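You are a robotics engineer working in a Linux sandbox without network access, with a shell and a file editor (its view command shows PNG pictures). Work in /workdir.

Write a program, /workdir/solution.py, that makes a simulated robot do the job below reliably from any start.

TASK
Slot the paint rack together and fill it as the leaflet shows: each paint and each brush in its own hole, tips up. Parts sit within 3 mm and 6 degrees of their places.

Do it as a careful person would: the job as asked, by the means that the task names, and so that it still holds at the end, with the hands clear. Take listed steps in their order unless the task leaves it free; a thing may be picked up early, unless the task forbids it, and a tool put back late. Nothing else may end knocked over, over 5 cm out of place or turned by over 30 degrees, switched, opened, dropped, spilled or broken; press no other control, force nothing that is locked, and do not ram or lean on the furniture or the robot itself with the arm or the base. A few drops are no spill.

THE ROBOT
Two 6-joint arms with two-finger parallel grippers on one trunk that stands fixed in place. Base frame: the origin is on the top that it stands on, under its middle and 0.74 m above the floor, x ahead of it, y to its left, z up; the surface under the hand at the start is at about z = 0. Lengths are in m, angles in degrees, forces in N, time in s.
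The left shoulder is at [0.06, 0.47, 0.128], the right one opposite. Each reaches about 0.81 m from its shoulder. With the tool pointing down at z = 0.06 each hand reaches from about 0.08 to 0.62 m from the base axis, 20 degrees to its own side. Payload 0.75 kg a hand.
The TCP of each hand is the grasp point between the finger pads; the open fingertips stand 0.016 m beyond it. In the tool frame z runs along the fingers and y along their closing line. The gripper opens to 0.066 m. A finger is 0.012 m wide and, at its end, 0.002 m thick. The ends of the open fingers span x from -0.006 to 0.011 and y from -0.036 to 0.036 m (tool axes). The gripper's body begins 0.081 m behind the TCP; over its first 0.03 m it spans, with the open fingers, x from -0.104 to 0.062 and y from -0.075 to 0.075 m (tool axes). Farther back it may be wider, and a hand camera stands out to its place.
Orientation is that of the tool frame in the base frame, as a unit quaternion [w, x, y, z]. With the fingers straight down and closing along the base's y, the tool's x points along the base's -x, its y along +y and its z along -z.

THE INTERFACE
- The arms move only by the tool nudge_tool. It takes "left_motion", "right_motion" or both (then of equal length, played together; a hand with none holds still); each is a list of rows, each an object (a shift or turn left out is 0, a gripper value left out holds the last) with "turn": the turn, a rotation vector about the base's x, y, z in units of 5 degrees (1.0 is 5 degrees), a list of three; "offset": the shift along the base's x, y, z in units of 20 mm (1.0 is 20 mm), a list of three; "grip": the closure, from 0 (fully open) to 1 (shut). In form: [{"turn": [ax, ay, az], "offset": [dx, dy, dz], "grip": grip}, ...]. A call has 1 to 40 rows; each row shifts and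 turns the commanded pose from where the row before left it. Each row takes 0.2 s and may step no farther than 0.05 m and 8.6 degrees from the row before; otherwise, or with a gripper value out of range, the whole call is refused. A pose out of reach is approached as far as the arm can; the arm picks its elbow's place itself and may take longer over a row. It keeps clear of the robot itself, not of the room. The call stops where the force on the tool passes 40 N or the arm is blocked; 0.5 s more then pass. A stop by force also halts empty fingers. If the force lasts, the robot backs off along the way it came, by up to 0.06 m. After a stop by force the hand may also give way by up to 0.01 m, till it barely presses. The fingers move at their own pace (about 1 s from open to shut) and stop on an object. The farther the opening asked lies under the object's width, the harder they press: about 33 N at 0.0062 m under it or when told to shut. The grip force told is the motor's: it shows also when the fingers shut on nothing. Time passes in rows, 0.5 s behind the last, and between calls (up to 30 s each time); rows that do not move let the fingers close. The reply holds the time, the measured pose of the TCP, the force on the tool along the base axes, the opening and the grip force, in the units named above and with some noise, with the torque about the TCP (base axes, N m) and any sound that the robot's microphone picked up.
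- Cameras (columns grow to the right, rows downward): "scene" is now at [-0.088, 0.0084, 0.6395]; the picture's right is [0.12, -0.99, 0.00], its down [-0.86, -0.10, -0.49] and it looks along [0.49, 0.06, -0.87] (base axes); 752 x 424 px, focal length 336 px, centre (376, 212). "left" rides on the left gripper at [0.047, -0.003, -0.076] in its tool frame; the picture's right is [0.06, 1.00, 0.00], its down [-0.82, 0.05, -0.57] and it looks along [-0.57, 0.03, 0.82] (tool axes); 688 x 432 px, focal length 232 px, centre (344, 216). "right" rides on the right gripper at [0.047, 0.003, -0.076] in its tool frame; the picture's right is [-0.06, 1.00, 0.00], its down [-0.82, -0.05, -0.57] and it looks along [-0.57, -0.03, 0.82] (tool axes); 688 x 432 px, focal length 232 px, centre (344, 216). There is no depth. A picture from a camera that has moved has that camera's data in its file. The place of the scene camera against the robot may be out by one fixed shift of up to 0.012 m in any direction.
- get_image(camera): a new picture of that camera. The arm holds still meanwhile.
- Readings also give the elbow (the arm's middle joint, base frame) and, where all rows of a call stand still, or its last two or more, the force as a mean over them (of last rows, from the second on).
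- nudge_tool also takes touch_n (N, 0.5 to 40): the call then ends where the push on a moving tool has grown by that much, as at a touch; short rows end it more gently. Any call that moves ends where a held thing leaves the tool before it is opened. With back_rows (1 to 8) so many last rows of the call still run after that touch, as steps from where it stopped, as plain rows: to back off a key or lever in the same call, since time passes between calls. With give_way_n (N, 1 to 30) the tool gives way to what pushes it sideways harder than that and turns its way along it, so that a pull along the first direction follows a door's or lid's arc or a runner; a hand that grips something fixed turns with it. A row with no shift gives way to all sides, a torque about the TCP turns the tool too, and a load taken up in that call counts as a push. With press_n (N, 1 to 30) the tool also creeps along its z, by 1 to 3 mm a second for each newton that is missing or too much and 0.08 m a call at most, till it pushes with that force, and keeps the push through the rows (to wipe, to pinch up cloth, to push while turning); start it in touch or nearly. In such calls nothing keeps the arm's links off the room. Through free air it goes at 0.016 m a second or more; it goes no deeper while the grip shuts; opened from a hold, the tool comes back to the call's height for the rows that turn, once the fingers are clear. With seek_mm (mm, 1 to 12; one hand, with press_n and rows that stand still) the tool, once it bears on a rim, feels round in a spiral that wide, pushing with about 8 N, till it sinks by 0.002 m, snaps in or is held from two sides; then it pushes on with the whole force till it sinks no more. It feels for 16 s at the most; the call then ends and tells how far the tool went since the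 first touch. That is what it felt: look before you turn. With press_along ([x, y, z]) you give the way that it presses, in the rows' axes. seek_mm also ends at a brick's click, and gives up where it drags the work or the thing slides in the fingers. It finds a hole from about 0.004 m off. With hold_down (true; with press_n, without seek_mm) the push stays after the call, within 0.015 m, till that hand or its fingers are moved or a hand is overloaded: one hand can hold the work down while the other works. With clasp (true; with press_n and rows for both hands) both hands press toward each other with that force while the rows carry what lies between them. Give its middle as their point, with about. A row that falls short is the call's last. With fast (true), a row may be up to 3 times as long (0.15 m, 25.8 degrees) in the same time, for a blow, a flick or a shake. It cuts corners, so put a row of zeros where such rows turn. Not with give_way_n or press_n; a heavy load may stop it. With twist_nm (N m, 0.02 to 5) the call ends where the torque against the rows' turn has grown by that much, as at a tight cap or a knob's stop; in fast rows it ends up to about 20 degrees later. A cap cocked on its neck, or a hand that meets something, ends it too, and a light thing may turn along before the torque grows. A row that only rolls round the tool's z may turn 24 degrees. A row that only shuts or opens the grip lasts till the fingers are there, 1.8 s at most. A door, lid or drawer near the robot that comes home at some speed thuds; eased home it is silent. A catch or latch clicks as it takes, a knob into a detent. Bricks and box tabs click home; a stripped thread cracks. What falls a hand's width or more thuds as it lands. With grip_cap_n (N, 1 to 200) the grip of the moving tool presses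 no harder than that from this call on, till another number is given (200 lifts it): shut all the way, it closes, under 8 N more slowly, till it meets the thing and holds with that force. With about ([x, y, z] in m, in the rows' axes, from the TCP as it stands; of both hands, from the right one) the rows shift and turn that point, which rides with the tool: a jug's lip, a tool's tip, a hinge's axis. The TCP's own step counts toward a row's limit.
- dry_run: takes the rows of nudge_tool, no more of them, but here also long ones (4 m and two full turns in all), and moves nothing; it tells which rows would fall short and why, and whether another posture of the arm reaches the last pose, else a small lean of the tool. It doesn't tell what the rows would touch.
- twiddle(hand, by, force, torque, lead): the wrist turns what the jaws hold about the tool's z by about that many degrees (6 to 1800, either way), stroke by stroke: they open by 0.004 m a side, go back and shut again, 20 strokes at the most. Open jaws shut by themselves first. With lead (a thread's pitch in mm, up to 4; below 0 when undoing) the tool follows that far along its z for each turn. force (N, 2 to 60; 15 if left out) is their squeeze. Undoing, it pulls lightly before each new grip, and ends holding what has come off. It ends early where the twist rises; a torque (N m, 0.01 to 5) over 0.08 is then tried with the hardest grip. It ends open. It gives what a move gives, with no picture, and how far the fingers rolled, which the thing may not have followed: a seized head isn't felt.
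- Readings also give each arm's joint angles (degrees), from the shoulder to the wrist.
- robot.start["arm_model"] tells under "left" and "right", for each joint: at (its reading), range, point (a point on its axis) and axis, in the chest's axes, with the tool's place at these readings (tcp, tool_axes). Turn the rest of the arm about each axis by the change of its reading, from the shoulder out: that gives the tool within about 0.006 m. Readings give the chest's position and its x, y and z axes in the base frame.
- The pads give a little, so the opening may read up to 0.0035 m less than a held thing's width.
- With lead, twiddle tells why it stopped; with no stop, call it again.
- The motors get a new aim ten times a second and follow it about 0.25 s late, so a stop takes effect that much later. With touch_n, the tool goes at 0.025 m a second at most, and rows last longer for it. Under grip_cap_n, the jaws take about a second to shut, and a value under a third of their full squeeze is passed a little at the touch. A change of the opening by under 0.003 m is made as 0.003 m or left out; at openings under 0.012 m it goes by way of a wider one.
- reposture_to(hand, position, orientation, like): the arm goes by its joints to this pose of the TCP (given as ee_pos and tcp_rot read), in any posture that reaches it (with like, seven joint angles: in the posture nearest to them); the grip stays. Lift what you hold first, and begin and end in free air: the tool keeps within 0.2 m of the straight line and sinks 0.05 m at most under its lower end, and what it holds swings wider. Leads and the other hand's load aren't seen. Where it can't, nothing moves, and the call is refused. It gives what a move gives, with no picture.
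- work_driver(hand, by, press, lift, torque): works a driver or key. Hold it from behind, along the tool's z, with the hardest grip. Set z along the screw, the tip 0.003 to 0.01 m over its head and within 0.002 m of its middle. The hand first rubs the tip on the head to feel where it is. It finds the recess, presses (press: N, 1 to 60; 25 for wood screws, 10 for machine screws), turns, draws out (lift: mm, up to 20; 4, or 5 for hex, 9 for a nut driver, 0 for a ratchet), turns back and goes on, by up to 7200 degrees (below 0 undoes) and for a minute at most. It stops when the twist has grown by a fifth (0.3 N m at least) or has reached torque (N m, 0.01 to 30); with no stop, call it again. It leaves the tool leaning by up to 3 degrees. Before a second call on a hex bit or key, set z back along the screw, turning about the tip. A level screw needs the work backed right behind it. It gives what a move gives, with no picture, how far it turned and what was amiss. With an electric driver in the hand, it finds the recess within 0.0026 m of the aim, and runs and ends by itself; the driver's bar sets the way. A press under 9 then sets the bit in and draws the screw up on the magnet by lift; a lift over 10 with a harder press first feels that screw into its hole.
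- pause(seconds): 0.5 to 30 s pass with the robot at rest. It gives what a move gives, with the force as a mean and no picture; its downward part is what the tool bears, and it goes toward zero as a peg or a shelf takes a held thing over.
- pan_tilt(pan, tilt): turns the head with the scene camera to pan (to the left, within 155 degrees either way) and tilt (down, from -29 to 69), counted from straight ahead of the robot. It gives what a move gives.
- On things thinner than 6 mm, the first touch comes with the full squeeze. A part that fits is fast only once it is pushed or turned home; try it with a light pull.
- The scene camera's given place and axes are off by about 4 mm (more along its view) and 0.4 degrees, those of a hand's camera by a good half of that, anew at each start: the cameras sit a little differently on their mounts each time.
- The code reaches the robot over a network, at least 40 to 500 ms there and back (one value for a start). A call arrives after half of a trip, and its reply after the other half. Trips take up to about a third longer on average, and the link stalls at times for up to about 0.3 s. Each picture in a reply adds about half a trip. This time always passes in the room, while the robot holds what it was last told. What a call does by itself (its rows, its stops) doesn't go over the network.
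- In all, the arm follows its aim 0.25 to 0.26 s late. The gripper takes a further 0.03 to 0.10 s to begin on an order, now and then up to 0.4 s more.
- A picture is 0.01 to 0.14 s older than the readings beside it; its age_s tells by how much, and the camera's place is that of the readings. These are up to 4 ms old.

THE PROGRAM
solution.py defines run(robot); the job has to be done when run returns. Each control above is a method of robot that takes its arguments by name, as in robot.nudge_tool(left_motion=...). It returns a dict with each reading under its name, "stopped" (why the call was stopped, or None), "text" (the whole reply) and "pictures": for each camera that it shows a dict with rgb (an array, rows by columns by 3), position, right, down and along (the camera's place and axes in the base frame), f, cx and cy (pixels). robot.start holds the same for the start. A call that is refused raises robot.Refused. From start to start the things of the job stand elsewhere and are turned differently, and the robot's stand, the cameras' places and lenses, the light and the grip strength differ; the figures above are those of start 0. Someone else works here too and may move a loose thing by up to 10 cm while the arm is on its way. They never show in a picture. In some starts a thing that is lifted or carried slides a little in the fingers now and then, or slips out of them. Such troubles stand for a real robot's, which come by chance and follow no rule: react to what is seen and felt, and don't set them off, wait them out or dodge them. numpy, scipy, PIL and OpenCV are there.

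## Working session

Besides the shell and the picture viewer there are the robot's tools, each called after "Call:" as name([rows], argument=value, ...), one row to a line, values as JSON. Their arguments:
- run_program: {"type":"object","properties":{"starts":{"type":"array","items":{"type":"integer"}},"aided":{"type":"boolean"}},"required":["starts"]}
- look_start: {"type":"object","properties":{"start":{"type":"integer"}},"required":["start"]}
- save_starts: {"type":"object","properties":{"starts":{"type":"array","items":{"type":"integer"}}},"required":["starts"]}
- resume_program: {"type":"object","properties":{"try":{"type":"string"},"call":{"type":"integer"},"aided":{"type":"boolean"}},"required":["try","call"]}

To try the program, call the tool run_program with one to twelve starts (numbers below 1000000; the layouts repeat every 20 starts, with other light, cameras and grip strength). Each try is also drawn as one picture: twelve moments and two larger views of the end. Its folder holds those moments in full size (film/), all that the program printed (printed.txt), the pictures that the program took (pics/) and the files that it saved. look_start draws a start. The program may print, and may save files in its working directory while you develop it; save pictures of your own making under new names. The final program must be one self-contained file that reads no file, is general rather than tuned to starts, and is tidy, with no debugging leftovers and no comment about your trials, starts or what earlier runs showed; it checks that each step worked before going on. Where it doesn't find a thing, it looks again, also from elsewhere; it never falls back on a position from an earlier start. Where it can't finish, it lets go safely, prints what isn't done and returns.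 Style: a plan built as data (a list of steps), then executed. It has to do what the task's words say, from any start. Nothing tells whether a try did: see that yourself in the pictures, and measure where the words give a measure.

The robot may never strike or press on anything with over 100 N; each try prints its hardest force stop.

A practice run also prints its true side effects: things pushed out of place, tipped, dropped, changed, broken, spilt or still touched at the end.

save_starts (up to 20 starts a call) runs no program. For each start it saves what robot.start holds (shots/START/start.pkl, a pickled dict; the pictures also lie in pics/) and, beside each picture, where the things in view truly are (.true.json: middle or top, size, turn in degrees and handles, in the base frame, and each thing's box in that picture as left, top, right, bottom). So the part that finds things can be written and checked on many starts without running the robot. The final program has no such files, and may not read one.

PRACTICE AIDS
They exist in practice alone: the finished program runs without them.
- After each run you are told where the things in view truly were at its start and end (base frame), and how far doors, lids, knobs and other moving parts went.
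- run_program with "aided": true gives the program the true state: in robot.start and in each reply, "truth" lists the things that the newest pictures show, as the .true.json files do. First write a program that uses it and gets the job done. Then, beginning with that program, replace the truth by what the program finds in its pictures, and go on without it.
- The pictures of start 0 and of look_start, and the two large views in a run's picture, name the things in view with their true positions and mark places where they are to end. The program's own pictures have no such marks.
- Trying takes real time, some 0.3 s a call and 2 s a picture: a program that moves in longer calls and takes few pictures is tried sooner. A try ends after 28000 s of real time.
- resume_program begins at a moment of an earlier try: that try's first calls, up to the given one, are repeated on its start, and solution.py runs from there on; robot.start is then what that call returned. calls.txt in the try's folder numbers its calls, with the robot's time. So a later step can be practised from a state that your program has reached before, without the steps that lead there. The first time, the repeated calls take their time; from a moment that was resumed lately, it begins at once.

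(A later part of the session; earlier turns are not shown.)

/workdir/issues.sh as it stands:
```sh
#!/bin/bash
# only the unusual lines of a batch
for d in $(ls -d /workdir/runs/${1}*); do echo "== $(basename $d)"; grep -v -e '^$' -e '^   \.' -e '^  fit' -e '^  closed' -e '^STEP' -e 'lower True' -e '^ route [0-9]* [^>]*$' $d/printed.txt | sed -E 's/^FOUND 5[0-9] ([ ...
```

```bash
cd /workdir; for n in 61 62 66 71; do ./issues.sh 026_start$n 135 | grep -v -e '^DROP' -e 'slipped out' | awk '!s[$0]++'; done
```

```text
== 026_start61
 lower False 82 23 [-0.5 -0.1  7.7 -0.3 -0.2  0.1] tips [-1.7  0.  16.1] 0.0398
FOUND 218 27 right side panel [413.5 296.6  21.3  -0.1  33.7 154.4]0.73
  TRUE side {(0.397, 0.306, 0.055): (155.0, 34), (0.381, 0.327, 0.046): (155.0, 5)}
      3 right side panel: no arm can bring it to its place
GAVE UP right side panel
Not done: right side panel, left side panel, back panel, lower plate, upper plate, black paint, grey paint, white paint, yellow paint, 
END 235 502 58
== 026_start62
FOUND 298 27 back panel [369.1 241.7  24.4   0.1   0.2  96.2]0.79
  TRUE back {(0.369, 0.235, 0.075): (-84.0, 0)}
      2 lower plate: the fingers did not close on it
FOUND 498 3 lower plate [ 208.6 -286.3    8.3  -23.     0.   113.4]0.92
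  TRUE lower {(0.207, -0.294, 0.011): (-67.0, 23)}
  !! 506 ['stopped in row 5 (right hand): the force on the tool passed its limit at 45 N (the readings are from after the stop); the co
lower plate: the right arm stopped: stopped in row 5 (right hand): the force on the tool passed its limit at 45 N (the readings are fro
GAVE UP lower plate
Not done: lower plate, upper plate, black paint, grey paint, white paint, yellow paint, brown paint, green paint, orange brush, teal br
END 515 965 66
== 026_start66
FOUND 372 3 lower plate [ 311.5 -246.8    7.6  -20.9    0.1  123.2]0.94
  TRUE lower {(0.313, -0.254, 0.01): (123.0, 21)}
lower plate: the lower plate is not where it was
GONE ['lower plate'] 101 103
GONE ['lower plate'] 101 116
FOUND 427 3 lower plate [ 248.7 -251.8    0.4    0.4   -0.1  122.8]0.99
  TRUE lower {(0.251, -0.258, 0.003): (123.0, 0)}
FOUND 557 2 upper plate [ 413.5 -205.8   14.1   -0.5    0.   113.2]0.99
  TRUE upper {(0.416, -0.212, 0.017): (-67.0, 0)}
FOUND 688 26 black paint [157.6 201.4  12.4 179.8  89.9  75.9]0.83
  TRUE black {(0.151, 0.157, 0.012): (-14.0, 90)}
FOUND 877 3 white paint [ 184.6  208.7   12.9  177.1   90.  -119.4]0.91
  TRUE white {(0.204, 0.238, 0.012): (154.0, 90)}
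FOUND 1063 4 brown paint [ 165.   305.4   12.4  179.8   89.8 -104.7]0.85
  TRUE brown {(0.177, 0.337, 0.012): (166.0, 90)}
brown paint: the fingers did not close on it
  !! 1087 ['the left forearm leant on something, up to 36 N', 'hardest press of base, trunk or arm so far: 33 N'] 0.0389 0.0657
  !! 1088 ['the left forearm leant on something, up to 30 N', 'hardest press of base, trunk or arm so far: 33 N'] 0.0389 0.0657
  !! 1089 ['the left forearm leant on something, up to 32 N', 'hardest press of base, trunk or arm so far: 33 N'] 0.0389 0.0657
  !! 1090 ['hardest press of base, trunk or arm so far: 33 N'] 0.0389 0.0657
  !! 1091 ['hardest press of base, trunk or arm so far: 33 N'] 0.0389 0.0657
  !! 1095 ['hardest press of base, trunk or arm so far: 33 N'] 0.0309 0.0657
  !! 1096 ['hardest press of base, trunk or arm so far: 33 N'] 0.0309 0.0657
  !! 1098 ['hardest press of base, trunk or arm so far: 33 N'] 0.0309 0.0657
  !! 1099 ['hardest press of base, trunk or arm so far: 33 N'] 0.0309 0.0657
  !! 1101 ['hardest press of base, trunk or arm so far: 33 N'] 0.0309 0.0657
  !! 1102 ['hardest press of base, trunk or arm so far: 33 N'] 0.0309 0.0657
  !! 1103 ['hardest press of base, trunk or arm so far: 33 N'] 0.0295 0.0657
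  !! 1104 ['hardest press of base, trunk or arm so far: 33 N'] 0.0305 0.0657
  !! 1105 ['hardest press of base, trunk or arm so far: 33 N'] 0.0304 0.0657
  !! 1106 ['hardest press of base, trunk or arm so far: 33 N'] 0.0304 0.0657
  !! 1107 ['hardest press of base, trunk or arm so far: 33 N'] 0.0301 0.0657
  !! 1108 ['hardest press of base, trunk or arm so far: 33 N'] 0.0304 0.0657
  !! 1109 ['hardest press of base, trunk or arm so far: 33 N'] 0.0307 0.0657
  !! 1110 ['hardest press of base, trunk or arm so far: 33 N'] 0.0304 0.0657
  !! 1111 ['hardest press of base, trunk or arm so far: 33 N'] 0.0304 0.0657
  !! 1112 ['hardest press of base, trunk or arm so far: 33 N'] 0.0161 0.0657
  !! 1113 ['hardest press of base, trunk or arm so far: 33 N'] 0.0161 0.0657
  !! 1114 ['hardest press of base, trunk or arm so far: 33 N'] 0.0161 0.0657
  !! 1117 ['hardest press of base, trunk or arm so far: 33 N'] 0.0161 0.0657
  !! 1118 ['hardest press of base, trunk or arm so far: 33 N'] 0.0161 0.0657
  !! 1119 ['hardest press of base, trunk or arm so far: 33 N'] 0.0161 0.0657
  !! 1122 ['hardest press of base, trunk or arm so far: 33 N'] 0.0161 0.0657
  !! 1123 ['hardest press of base, trunk or arm so far: 33 N'] 0.0161 0.0657
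  !! 1124 ['hardest press of base, trunk or arm so far: 33 N'] 0.0161 0.0657
  !! 1127 ['hardest press of base, trunk or arm so far: 33 N'] 0.0161 0.0657
  !! 1128 ['hardest press of base, trunk or arm so far: 33 N'] 0.0161 0.0657
  !! 1129 ['hardest press of base, trunk or arm so far: 33 N'] 0.0161 0.0657
  !! 1130 ['hardest press of base, trunk or arm so far: 33 N'] 0.0161 0.0657
  !! 1131 ['hardest press of base, trunk or arm so far: 33 N'] 0.0161 0.0657
  !! 1132 ['hardest press of base, trunk or arm so far: 33 N'] 0.0161 0.0657
  !! 1133 ['hardest press of base, trunk or arm so far: 33 N'] 0.0161 0.0657
  !! 1134 ['hardest press of base, trunk or arm so far: 33 N'] 0.0161 0.0657
  !! 1135 ['hardest press of base, trunk or arm so far: 33 N'] 0.0161 0.0657
  !! 1136 ['hardest press of base, trunk or arm so far: 33 N'] 0.016 0.0657
  !! 1137 ['hardest press of base, trunk or arm so far: 33 N'] 0.016 0.0657
  !! 1138 ['hardest press of base, trunk or arm so far: 33 N'] 0.016 0.0657
  !! 1139 ['hardest press of base, trunk or arm so far: 33 N'] 0.016 0.0657
  !! 1142 ['hardest press of base, trunk or arm so far: 33 N'] 0.016 0.0657
  !! 1143 ['hardest press of base, trunk or arm so far: 33 N'] 0.0239 0.0657
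  !! 1144 ['hardest press of base, trunk or arm so far: 33 N'] 0.0239 0.0657
  !! 1145 ['hardest press of base, trunk or arm so far: 33 N'] 0.0239 0.0657
  !! 1148 ['hardest press of base, trunk or arm so far: 33 N'] 0.0239 0.0657
  !! 1149 ['hardest press of base, trunk or arm so far: 33 N'] 0.0239 0.0657
  !! 1150 ['hardest press of base, trunk or arm so far: 33 N'] 0.0239 0.0657
  !! 1151 ['hardest press of base, trunk or arm so far: 33 N'] 0.0239 0.0657
  !! 1152 ['hardest press of base, trunk or arm so far: 33 N'] 0.0239 0.0657
  !! 1156 ['hardest press of base, trunk or arm so far: 33 N'] 0.0239 0.0307
  !! 1157 ['hardest press of base, trunk or arm so far: 33 N'] 0.0239 0.0307
  !! 1159 ['hardest press of base, trunk or arm so far: 33 N'] 0.0239 0.0307
  !! 1160 ['hardest press of base, trunk or arm so far: 33 N'] 0.0239 0.0307
  !! 1162 ['hardest press of base, trunk or arm so far: 33 N'] 0.0239 0.0307
  !! 1163 ['hardest press of base, trunk or arm so far: 33 N'] 0.0239 0.0307
  !! 1164 ['hardest press of base, trunk or arm so far: 33 N'] 0.0239 0.0307
  !! 1165 ['hardest press of base, trunk or arm so far: 33 N'] 0.0239 0.016
  !! 1166 ['hardest press of base, trunk or arm so far: 33 N'] 0.0239 0.016
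  !! 1167 ['hardest press of base, trunk or arm so far: 33 N'] 0.0239 0.016
  !! 1170 ['hardest press of base, trunk or arm so far: 33 N'] 0.0239 0.016
  !! 1171 ['hardest press of base, trunk or arm so far: 33 N'] 0.0239 0.016
  !! 1172 ['hardest press of base, trunk or arm so far: 33 N'] 0.0659 0.016
  !! 1173 ['hardest press of base, trunk or arm so far: 33 N'] 0.0659 0.016
  !! 1176 ['hardest press of base, trunk or arm so far: 33 N'] 0.0659 0.016
  !! 1177 ['hardest press of base, trunk or arm so far: 33 N'] 0.0659 0.016
  !! 1178 ['hardest press of base, trunk or arm so far: 33 N'] 0.0659 0.016
  !! 1181 ['hardest press of base, trunk or arm so far: 33 N'] 0.0659 0.016
  !! 1182 ['hardest press of base, trunk or arm so far: 33 N'] 0.0659 0.016
  !! 1183 ['hardest press of base, trunk or arm so far: 33 N'] 0.0659 0.016
  !! 1184 ['hardest press of base, trunk or arm so far: 33 N'] 0.0659 0.016
  !! 1185 ['hardest press of base, trunk or arm so far: 33 N'] 0.0659 0.016
  !! 1186 ['hardest press of base, trunk or arm so far: 33 N'] 0.0659 0.016
  !! 1187 ['hardest press of base, trunk or arm so far: 33 N'] 0.0659 0.016
  !! 1188 ['hardest press of base, trunk or arm so far: 33 N'] 0.0659 0.016
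  !! 1189 ['hardest press of base, trunk or arm so far: 33 N'] 0.0659 0.016
  !! 1190 ['hardest press of base, trunk or arm so far: 33 N'] 0.0659 0.016
  !! 1191 ['hardest press of base, trunk or arm so far: 33 N'] 0.0659 0.016
  !! 1192 ['hardest press of base, trunk or arm so far: 33 N'] 0.0659 0.016
  !! 1193 ['hardest press of base, trunk or arm so far: 33 N'] 0.0659 0.016
  !! 1194 ['hardest press of base, trunk or arm so far: 33 N'] 0.0659 0.016
  !! 1195 ['hardest press of base, trunk or arm so far: 33 N'] 0.0659 0.016
  !! 1196 ['hardest press of base, trunk or arm so far: 33 N'] 0.0659 0.016
  !! 1197 ['hardest press of base, trunk or arm so far: 33 N'] 0.0659 0.016
  !! 1198 ['hardest press of base, trunk or arm so far: 33 N'] 0.0659 0.016
  !! 1199 ['hardest press of base, trunk or arm so far: 33 N'] 0.0659 0.016
  !! 1200 ['hardest press of base, trunk or arm so far: 33 N'] 0.0659 0.016
  !! 1201 ['hardest press of base, trunk or arm so far: 33 N'] 0.0659 0.016
  !! 1202 ['hardest press of base, trunk or arm so far: 33 N'] 0.0659 0.016
  !! 1203 ['hardest press of base, trunk or arm so far: 33 N'] 0.0659 0.016
  !! 1206 ['hardest press of base, trunk or arm so far: 33 N'] 0.0659 0.016
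  !! 1207 ['hardest press of base, trunk or arm so far: 33 N'] 0.0659 0.0239
  !! 1208 ['hardest press of base, trunk or arm so far: 33 N'] 0.0659 0.0239
  !! 1209 ['hardest press of base, trunk or arm so far: 33 N'] 0.0659 0.0239
  !! 1212 ['hardest press of base, trunk or arm so far: 33 N'] 0.0659 0.0239
  !! 1213 ['hardest press of base, trunk or arm so far: 33 N'] 0.0659 0.0239
  !! 1214 ['hardest press of base, trunk or arm so far: 33 N'] 0.0659 0.0239
  !! 1215 ['hardest press of base, trunk or arm so far: 33 N'] 0.0659 0.0239
  !! 1216 ['hardest press of base, trunk or arm so far: 33 N'] 0.0659 0.0239
  !! 1217 ['hardest press of base, trunk or arm so far: 33 N'] 0.0659 0.0239
  !! 1221 ['hardest press of base, trunk or arm so far: 33 N'] 0.0659 0.0239
  !! 1222 ['hardest press of base, trunk or arm so far: 33 N'] 0.0659 0.0239
  !! 1224 ['hardest press of base, trunk or arm so far: 33 N'] 0.0659 0.0239
  !! 1225 ['hardest press of base, trunk or arm so far: 33 N'] 0.0659 0.0239
  !! 1227 ['hardest press of base, trunk or arm so far: 33 N'] 0.0659 0.0239
  !! 1228 ['hardest press of base, trunk or arm so far: 33 N'] 0.0659 0.0239
  !! 1229 ['hardest press of base, trunk or arm so far: 33 N'] 0.0659 0.0239
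  !! 1230 ['hardest press of base, trunk or arm so far: 33 N'] 0.0659 0.0239
  !! 1231 ['hardest press of base, trunk or arm so far: 33 N'] 0.0659 0.0239
  !! 1232 ['hardest press of base, trunk or arm so far: 33 N'] 0.0659 0.0239
  !! 1233 ['hardest press of base, trunk or arm so far: 33 N'] 0.0659 0.0239
  !! 1234 ['hardest press of base, trunk or arm so far: 33 N'] 0.0659 0.0239
  !! 1235 ['hardest press of base, trunk or arm so far: 33 N'] 0.0659 0.0239
  !! 1236 ['hardest press of base, trunk or arm so far: 33 N'] 0.0659 0.0239
  !! 1237 ['hardest press of base, trunk or arm so far: 33 N'] 0.0659 0.0239
  !! 1238 ['hardest press of base, trunk or arm so far: 33 N'] 0.0659 0.0239
  !! 1239 ['hardest press of base, trunk or arm so far: 33 N'] 0.0659 0.0239
orange brush: the fingers did not close on it
  !! 1240 ['hardest press of base, trunk or arm so far: 33 N'] 0.0659 0.0239
  !! 1241 ['hardest press of base, trunk or arm so far: 33 N'] 0.0659 0.0239
  !! 1242 ['hardest press of base, trunk or arm so far: 33 N'] 0.0659 0.0239
  !! 1243 ['hardest press of base, trunk or arm so far: 33 N'] 0.0659 0.0239
  !! 1244 ['hardest press of base, trunk or arm so far: 33 N'] 0.0659 0.0239
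  !! 1245 ['hardest press of base, trunk or arm so far: 33 N'] 0.0659 0.0239
  !! 1249 ['hardest press of base, trunk or arm so far: 33 N'] 0.0659 0.0239
  !! 1250 ['hardest press of base, trunk or arm so far: 33 N'] 0.0659 0.0239
  !! 1252 ['hardest press of base, trunk or arm so far: 33 N'] 0.0659 0.0239
  !! 1253 ['hardest press of base, trunk or arm so far: 33 N'] 0.0659 0.0239
  !! 1255 ['hardest press of base, trunk or arm so far: 33 N'] 0.0659 0.0239
  !! 1256 ['hardest press of base, trunk or arm so far: 33 N'] 0.0659 0.0239
  !! 1257 ['hardest press of base, trunk or arm so far: 33 N'] 0.0659 0.0239
  !! 1258 ['hardest press of base, trunk or arm so far: 33 N'] 0.0659 0.0095
  !! 1259 ['hardest press of base, trunk or arm so far: 33 N'] 0.0659 0.0095
  !! 1260 ['hardest press of base, trunk or arm so far: 33 N'] 0.0659 0.0095
  !! 1261 ['heard: thud', 'hardest press of base, trunk or arm so far: 33 N'] 0.0659 0.0315
  !! 1262 ['hardest press of base, trunk or arm so far: 33 N'] 0.0659 0.0
  !! 1263 ['hardest press of base, trunk or arm so far: 33 N'] 0.0659 0.0
  !! 1264 ['hardest press of base, trunk or arm so far: 33 N'] 0.0659 0.0
  !! 1265 ['hardest press of base, trunk or arm so far: 33 N'] 0.0659 0.008
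  !! 1266 ['hardest press of base, trunk or arm so far: 33 N'] 0.0659 0.008
  !! 1267 ['hardest press of base, trunk or arm so far: 33 N'] 0.0659 0.008
  !! 1268 ['hardest press of base, trunk or arm so far: 33 N'] 0.0659 0.008
  !! 1269 ['hardest press of base, trunk or arm so far: 33 N'] 0.0659 0.008
  !! 1273 ['hardest press of base, trunk or arm so far: 33 N'] 0.0659 0.008
  !! 1274 ['hardest press of base, trunk or arm so far: 33 N'] 0.0659 0.008
  !! 1276 ['hardest press of base, trunk or arm so far: 33 N'] 0.0659 0.008
  !! 1277 ['hardest press of base, trunk or arm so far: 33 N'] 0.0659 0.008
  !! 1279 ['hardest press of base, trunk or arm so far: 33 N'] 0.0659 0.008
  !! 1280 ['hardest press of base, trunk or arm so far: 33 N'] 0.0659 0.008
  !! 1281 ['hardest press of base, trunk or arm so far: 33 N'] 0.0659 0.008
  !! 1283 ['hardest press of base, trunk or arm so far: 33 N'] 0.0659 0.008
  !! 1284 ['hardest press of base, trunk or arm so far: 33 N'] 0.0659 0.008
  !! 1286 ['hardest press of base, trunk or arm so far: 33 N'] 0.0659 0.008
  !! 1287 ['hardest press of base, trunk or arm so far: 33 N'] 0.0659 0.008
  !! 1289 ['hardest press of base, trunk or arm so far: 33 N'] 0.0659 0.008
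  !! 1290 ['hardest press of base, trunk or arm so far: 33 N'] 0.0659 0.008
  !! 1292 ['hardest press of base, trunk or arm so far: 33 N'] 0.0659 0.008
  !! 1293 ['hardest press of base, trunk or arm so far: 33 N'] 0.0659 0.008
  !! 1295 ['hardest press of base, trunk or arm so far: 33 N'] 0.0659 0.008
  !! 1296 ['hardest press of base, trunk or arm so far: 33 N'] 0.0659 0.008
  !! 1297 ['hardest press of base, trunk or arm so far: 33 N'] 0.0659 0.0658
  !! 1298 ['hardest press of base, trunk or arm so far: 33 N'] 0.0659 0.0658
  !! 1300 ['hardest press of base, trunk or arm so far: 33 N'] 0.0659 0.0658
  !! 1301 ['hardest press of base, trunk or arm so far: 33 N'] 0.0659 0.0658
  !! 1303 ['hardest press of base, trunk or arm so far: 33 N'] 0.0659 0.0658
  !! 1304 ['hardest press of base, trunk or arm so far: 33 N'] 0.0659 0.0658
  !! 1306 ['hardest press of base, trunk or arm so far: 33 N'] 0.0659 0.0658
  !! 1307 ['hardest press of base, trunk or arm so far: 33 N'] 0.0659 0.0658
  !! 1309 ['hardest press of base, trunk or arm so far: 33 N'] 0.0659 0.0658
  !! 1310 ['hardest press of base, trunk or arm so far: 33 N'] 0.0659 0.0658
  !! 1312 ['hardest press of base, trunk or arm so far: 33 N'] 0.0659 0.0658
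  !! 1313 ['hardest press of base, trunk or arm so far: 33 N'] 0.0659 0.0658
  !! 1315 ['hardest press of base, trunk or arm so far: 33 N'] 0.0659 0.0658
  !! 1316 ['hardest press of base, trunk or arm so far: 33 N'] 0.0659 0.0658
  !! 1318 ['hardest press of base, trunk or arm so far: 33 N'] 0.0659 0.0658
  !! 1319 ['hardest press of base, trunk or arm so far: 33 N'] 0.0659 0.0658
FOUND 1319 3 orange brush [ 540.  -333.     4.3    0.1   88.3   15.1]0.92
  TRUE orange {(0.613, -0.32, 0.005): (107.0, 88)}
 route 1319 r[0,0,56]w7l100>l[0,0,92]w10l0
  !! 1320 ['hardest press of base, trunk or arm so far: 33 N'] 0.0659 0.0204
  !! 1321 ['hardest press of base, trunk or arm so far: 33 N'] 0.0659 0.0204
  !! 1323 ['hardest press of base, trunk or arm so far: 33 N'] 0.0659 0.0204
  !! 1324 ['hardest press of base, trunk or arm so far: 33 N'] 0.0659 0.0204
  !! 1326 ['hardest press of base, trunk or arm so far: 33 N'] 0.0659 0.0204
  !! 1327 ['hardest press of base, trunk or arm so far: 33 N'] 0.0659 0.0204
  !! 1328 ['hardest press of base, trunk or arm so far: 33 N'] 0.0659 0.0203
  !! 1329 ['hardest press of base, trunk or arm so far: 33 N'] 0.0659 0.02
  !! 1330 ['hardest press of base, trunk or arm so far: 33 N'] 0.0659 0.02
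  !! 1331 ['hardest press of base, trunk or arm so far: 33 N'] 0.0659 0.02
  !! 1332 ['hardest press of base, trunk or arm so far: 33 N'] 0.0659 0.02
  !! 1333 ['hardest press of base, trunk or arm so far: 33 N'] 0.0659 0.02
  !! 1334 ['hardest press of base, trunk or arm so far: 33 N'] 0.0659 0.02
  !! 1335 ['hardest press of base, trunk or arm so far: 33 N'] 0.0659 0.02
  !! 1336 ['hardest press of base, trunk or arm so far: 33 N'] 0.0659 0.0202
  !! 1337 ['hardest press of base, trunk or arm so far: 33 N'] 0.0659 0.0203
  !! 1338 ['hardest press of base, trunk or arm so far: 33 N'] 0.0659 0.0204
  !! 1339 ['hardest press of base, trunk or arm so far: 33 N'] 0.0659 0.0204
  !! 1340 ['hardest press of base, trunk or arm so far: 33 N'] 0.0659 0.0204
  !! 1341 ['hardest press of base, trunk or arm so far: 33 N'] 0.0659 0.0204
  !! 1342 ['hardest press of base, trunk or arm so far: 33 N'] 0.0659 0.0204
  !! 1343 ['hardest press of base, trunk or arm so far: 33 N'] 0.0659 0.0204
  !! 1344 ['hardest press of base, trunk or arm so far: 33 N'] 0.0659 0.0204
 route 1347 r[0,0,56]w7l100>l[0,0,92]w10l0
  !! 1348 ['hardest press of base, trunk or arm so far: 33 N'] 0.0659 0.0204
  !! 1349 ['hardest press of base, trunk or arm so far: 33 N'] 0.0659 0.0204
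  !! 1351 ['hardest press of base, trunk or arm so far: 33 N'] 0.0659 0.0204
  !! 1352 ['hardest press of base, trunk or arm so far: 33 N'] 0.0659 0.0204
  !! 1354 ['hardest press of base, trunk or arm so far: 33 N'] 0.0659 0.0204
  !! 1355 ['hardest press of base, trunk or arm so far: 33 N'] 0.0659 0.0204
  !! 1356 ['hardest press of base, trunk or arm so far: 33 N'] 0.0659 0.0204
  !! 1357 ['hardest press of base, trunk or arm so far: 33 N'] 0.0659 0.0204
  !! 1358 ['hardest press of base, trunk or arm so far: 33 N'] 0.0659 0.0
  !! 1359 ['hardest press of base, trunk or arm so far: 33 N'] 0.0659 0.0
  !! 1360 ['hardest press of base, trunk or arm so far: 33 N'] 0.0659 0.021
  !! 1361 ['hardest press of base, trunk or arm so far: 33 N'] 0.0659 0.021
  !! 1362 ['hardest press of base, trunk or arm so far: 33 N'] 0.0659 0.021
  !! 1363 ['hardest press of base, trunk or arm so far: 33 N'] 0.0659 0.021
  !! 1364 ['hardest press of base, trunk or arm so far: 33 N'] 0.0659 0.021
  !! 1365 ['hardest press of base, trunk or arm so far: 33 N'] 0.0659 0.021
  !! 1366 ['hardest press of base, trunk or arm so far: 33 N'] 0.0659 0.021
GAVE UP orange brush
  !! 1367 ['hardest press of base, trunk or arm so far: 33 N'] 0.0659 0.021
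  !! 1371 ['hardest press of base, trunk or arm so far: 33 N'] 0.0659 0.0239
  !! 1372 ['hardest press of base, trunk or arm so far: 33 N'] 0.0659 0.0239
  !! 1374 ['hardest press of base, trunk or arm so far: 33 N'] 0.0659 0.0239
  !! 1375 ['hardest press of base, trunk or arm so far: 33 N'] 0.0659 0.0239
  !! 1377 ['hardest press of base, trunk or arm so far: 33 N'] 0.0659 0.0239
  !! 1378 ['hardest press of base, trunk or arm so far: 33 N'] 0.0659 0.0239
  !! 1379 ['hardest press of base, trunk or arm so far: 33 N'] 0.0659 0.0095
  !! 1380 ['hardest press of base, trunk or arm so far: 33 N'] 0.0659 0.0095
  !! 1381 ['hardest press of base, trunk or arm so far: 33 N'] 0.0659 0.0095
  !! 1382 ['heard: thud', 'hardest press of base, trunk or arm so far: 33 N'] 0.0659 0.0315
  !! 1383 ['hardest press of base, trunk or arm so far: 33 N'] 0.0659 0.0
  !! 1384 ['hardest press of base, trunk or arm so far: 33 N'] 0.0659 0.0
  !! 1385 ['hardest press of base, trunk or arm so far: 33 N'] 0.0659 0.0
  !! 1386 ['hardest press of base, trunk or arm so far: 33 N'] 0.0659 0.008
  !! 1387 ['hardest press of base, trunk or arm so far: 33 N'] 0.0659 0.008
  !! 1388 ['hardest press of base, trunk or arm so far: 33 N'] 0.0659 0.008
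  !! 1389 ['hardest press of base, trunk or arm so far: 33 N'] 0.0659 0.008
  !! 1390 ['hardest press of base, trunk or arm so far: 33 N'] 0.0659 0.008
  !! 1394 ['hardest press of base, trunk or arm so far: 33 N'] 0.0659 0.008
  !! 1395 ['hardest press of base, trunk or arm so far: 33 N'] 0.0659 0.008
  !! 1397 ['hardest press of base, trunk or arm so far: 33 N'] 0.0659 0.008
  !! 1398 ['hardest press of base, trunk or arm so far: 33 N'] 0.0659 0.008
  !! 1400 ['hardest press of base, trunk or arm so far: 33 N'] 0.0659 0.008
  !! 1401 ['hardest press of base, trunk or arm so far: 33 N'] 0.0659 0.008
  !! 1403 ['hardest press of base, trunk or arm so far: 33 N'] 0.0659 0.008
  !! 1404 ['hardest press of base, trunk or arm so far: 33 N'] 0.0659 0.008
  !! 1406 ['hardest press of base, trunk or arm so far: 33 N'] 0.0659 0.008
  !! 1407 ['hardest press of base, trunk or arm so far: 33 N'] 0.0659 0.008
  !! 1409 ['hardest press of base, trunk or arm so far: 33 N'] 0.0659 0.008
  !! 1410 ['hardest press of base, trunk or arm so far: 33 N'] 0.0659 0.008
  !! 1412 ['hardest press of base, trunk or arm so far: 33 N'] 0.0659 0.008
  !! 1413 ['hardest press of base, trunk or arm so far: 33 N'] 0.0659 0.008
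  !! 1415 ['hardest press of base, trunk or arm so far: 33 N'] 0.0659 0.008
  !! 1416 ['hardest press of base, trunk or arm so far: 33 N'] 0.0659 0.008
  !! 1417 ['hardest press of base, trunk or arm so far: 33 N'] 0.0659 0.0657
  !! 1418 ['hardest press of base, trunk or arm so far: 33 N'] 0.0659 0.0657
  !! 1420 ['hardest press of base, trunk or arm so far: 33 N'] 0.0659 0.0657
  !! 1421 ['hardest press of base, trunk or arm so far: 33 N'] 0.0659 0.0657
  !! 1423 ['hardest press of base, trunk or arm so far: 33 N'] 0.0659 0.0657
  !! 1424 ['hardest press of base, trunk or arm so far: 33 N'] 0.0659 0.0657
  !! 1426 ['hardest press of base, trunk or arm so far: 33 N'] 0.0659 0.0657
  !! 1427 ['hardest press of base, trunk or arm so far: 33 N'] 0.0659 0.0657
  !! 1429 ['hardest press of base, trunk or arm so far: 33 N'] 0.0659 0.0657
  !! 1430 ['hardest press of base, trunk or arm so far: 33 N'] 0.0659 0.0657
  !! 1432 ['hardest press of base, trunk or arm so far: 33 N'] 0.0659 0.0657
  !! 1433 ['hardest press of base, trunk or arm so far: 33 N'] 0.0659 0.0657
  !! 1435 ['hardest press of base, trunk or arm so far: 33 N'] 0.0659 0.0657
  !! 1436 ['hardest press of base, trunk or arm so far: 33 N'] 0.0659 0.0657
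  !! 1438 ['hardest press of base, trunk or arm so far: 33 N'] 0.0659 0.0657
  !! 1439 ['hardest press of base, trunk or arm so far: 33 N'] 0.0659 0.0657
FOUND 1439 25 teal brush [ 737.1 -192.5    2.7    0.    88.  -177.6]0.62
  TRUE teal {(0.662, -0.199, 0.024): (-86.0, 109)}
teal brush: no arm can bring it to its place
  !! 1440 ['hardest press of base, trunk or arm so far: 33 N'] 0.0659 0.0657
  !! 1441 ['hardest press of base, trunk or arm so far: 33 N'] 0.0659 0.0657
  !! 1442 ['hardest press of base, trunk or arm so far: 33 N'] 0.0659 0.0657
  !! 1443 ['hardest press of base, trunk or arm so far: 33 N'] 0.0659 0.0657
  !! 1447 ['hardest press of base, trunk or arm so far: 33 N'] 0.0659 0.0657
  !! 1448 ['hardest press of base, trunk or arm so far: 33 N'] 0.0659 0.0657
  !! 1449 ['hardest press of base, trunk or arm so far: 33 N'] 0.0659 0.0657
  !! 1450 ['hardest press of base, trunk or arm so far: 33 N'] 0.0659 0.0657
  !! 1454 ['hardest press of base, trunk or arm so far: 33 N'] 0.0659 0.0657
  !! 1455 ['hardest press of base, trunk or arm so far: 33 N'] 0.0659 0.0657
  !! 1456 ['hardest press of base, trunk or arm so far: 33 N'] 0.0659 0.0657
GAVE UP teal brush
  !! 1457 ['hardest press of base, trunk or arm so far: 33 N'] 0.0659 0.0657
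END 1460 2148 168
== 026_start71
  !! 373 ['stopped in row 8 (right hand): the held thing left the tool; the commanded pose is now the measured one'] 0.066 0.0
FOUND 430 3 upper plate [ 423.4 -169.6   -0.1   -0.5    0.    80.2]0.99
  TRUE upper {(0.422, -0.167, 0.003): (-100.0, 0)}
FOUND 624 36 grey paint NONE
  TRUE grey {(0.573, 0.259, 0.015): (-158.0, 89)}
grey paint: the grey paint is nowhere to be seen
FOUND 678 41 grey paint NONE
FOUND 731 39 grey paint NONE
GAVE UP grey paint
FOUND 991 23 green paint [365.1   2.6  12.4 179.4  89.9 -87. ]0.84
  TRUE green {(0.362, 0.044, 0.012): (4.0, 90)}
  !! 1077 ['stopped in row 4 (right hand): the held thing left the tool; the commanded pose is now the measured one'] 0.0245 0.0
FOUND 1135 3 orange brush [ 449.  -272.3    2.5   -0.    88.   -58.5]0.87
  TRUE orange {(0.486, -0.332, 0.005): (-157.0, 88)}
FOUND 1285 1 teal brush [ 520.1 -210.7    0.1   -1.2   -3.4  167.9]0.86
  TRUE teal {(0.523, -0.21, 0.074): (-57.0, 4)}
END 1344 2003 226
```

```bash
cd /workdir; ls; wc -l src/*.py
```

```text
brief.sh
build.py
dev
issues.sh
last.sh
pics
runs
seg.sh
shots
solution.py
src
start0
sub.py
survey.py
t1.py
t2.py
v
   119 src/00_head.py
   127 src/10_mat.py
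   141 src/20_arm.py
   167 src/30_kit.py
   108 src/40_room.py
   267 src/50_fit.py
   154 src/60_find.py
   104 src/65_fallen.py
   234 src/70_rig.py
   141 src/75_lookout.py
    81 src/80_grasp.py
   163 src/85_route.py
   294 src/90_work.py
    43 src/95_plan.py
  2143 total
```

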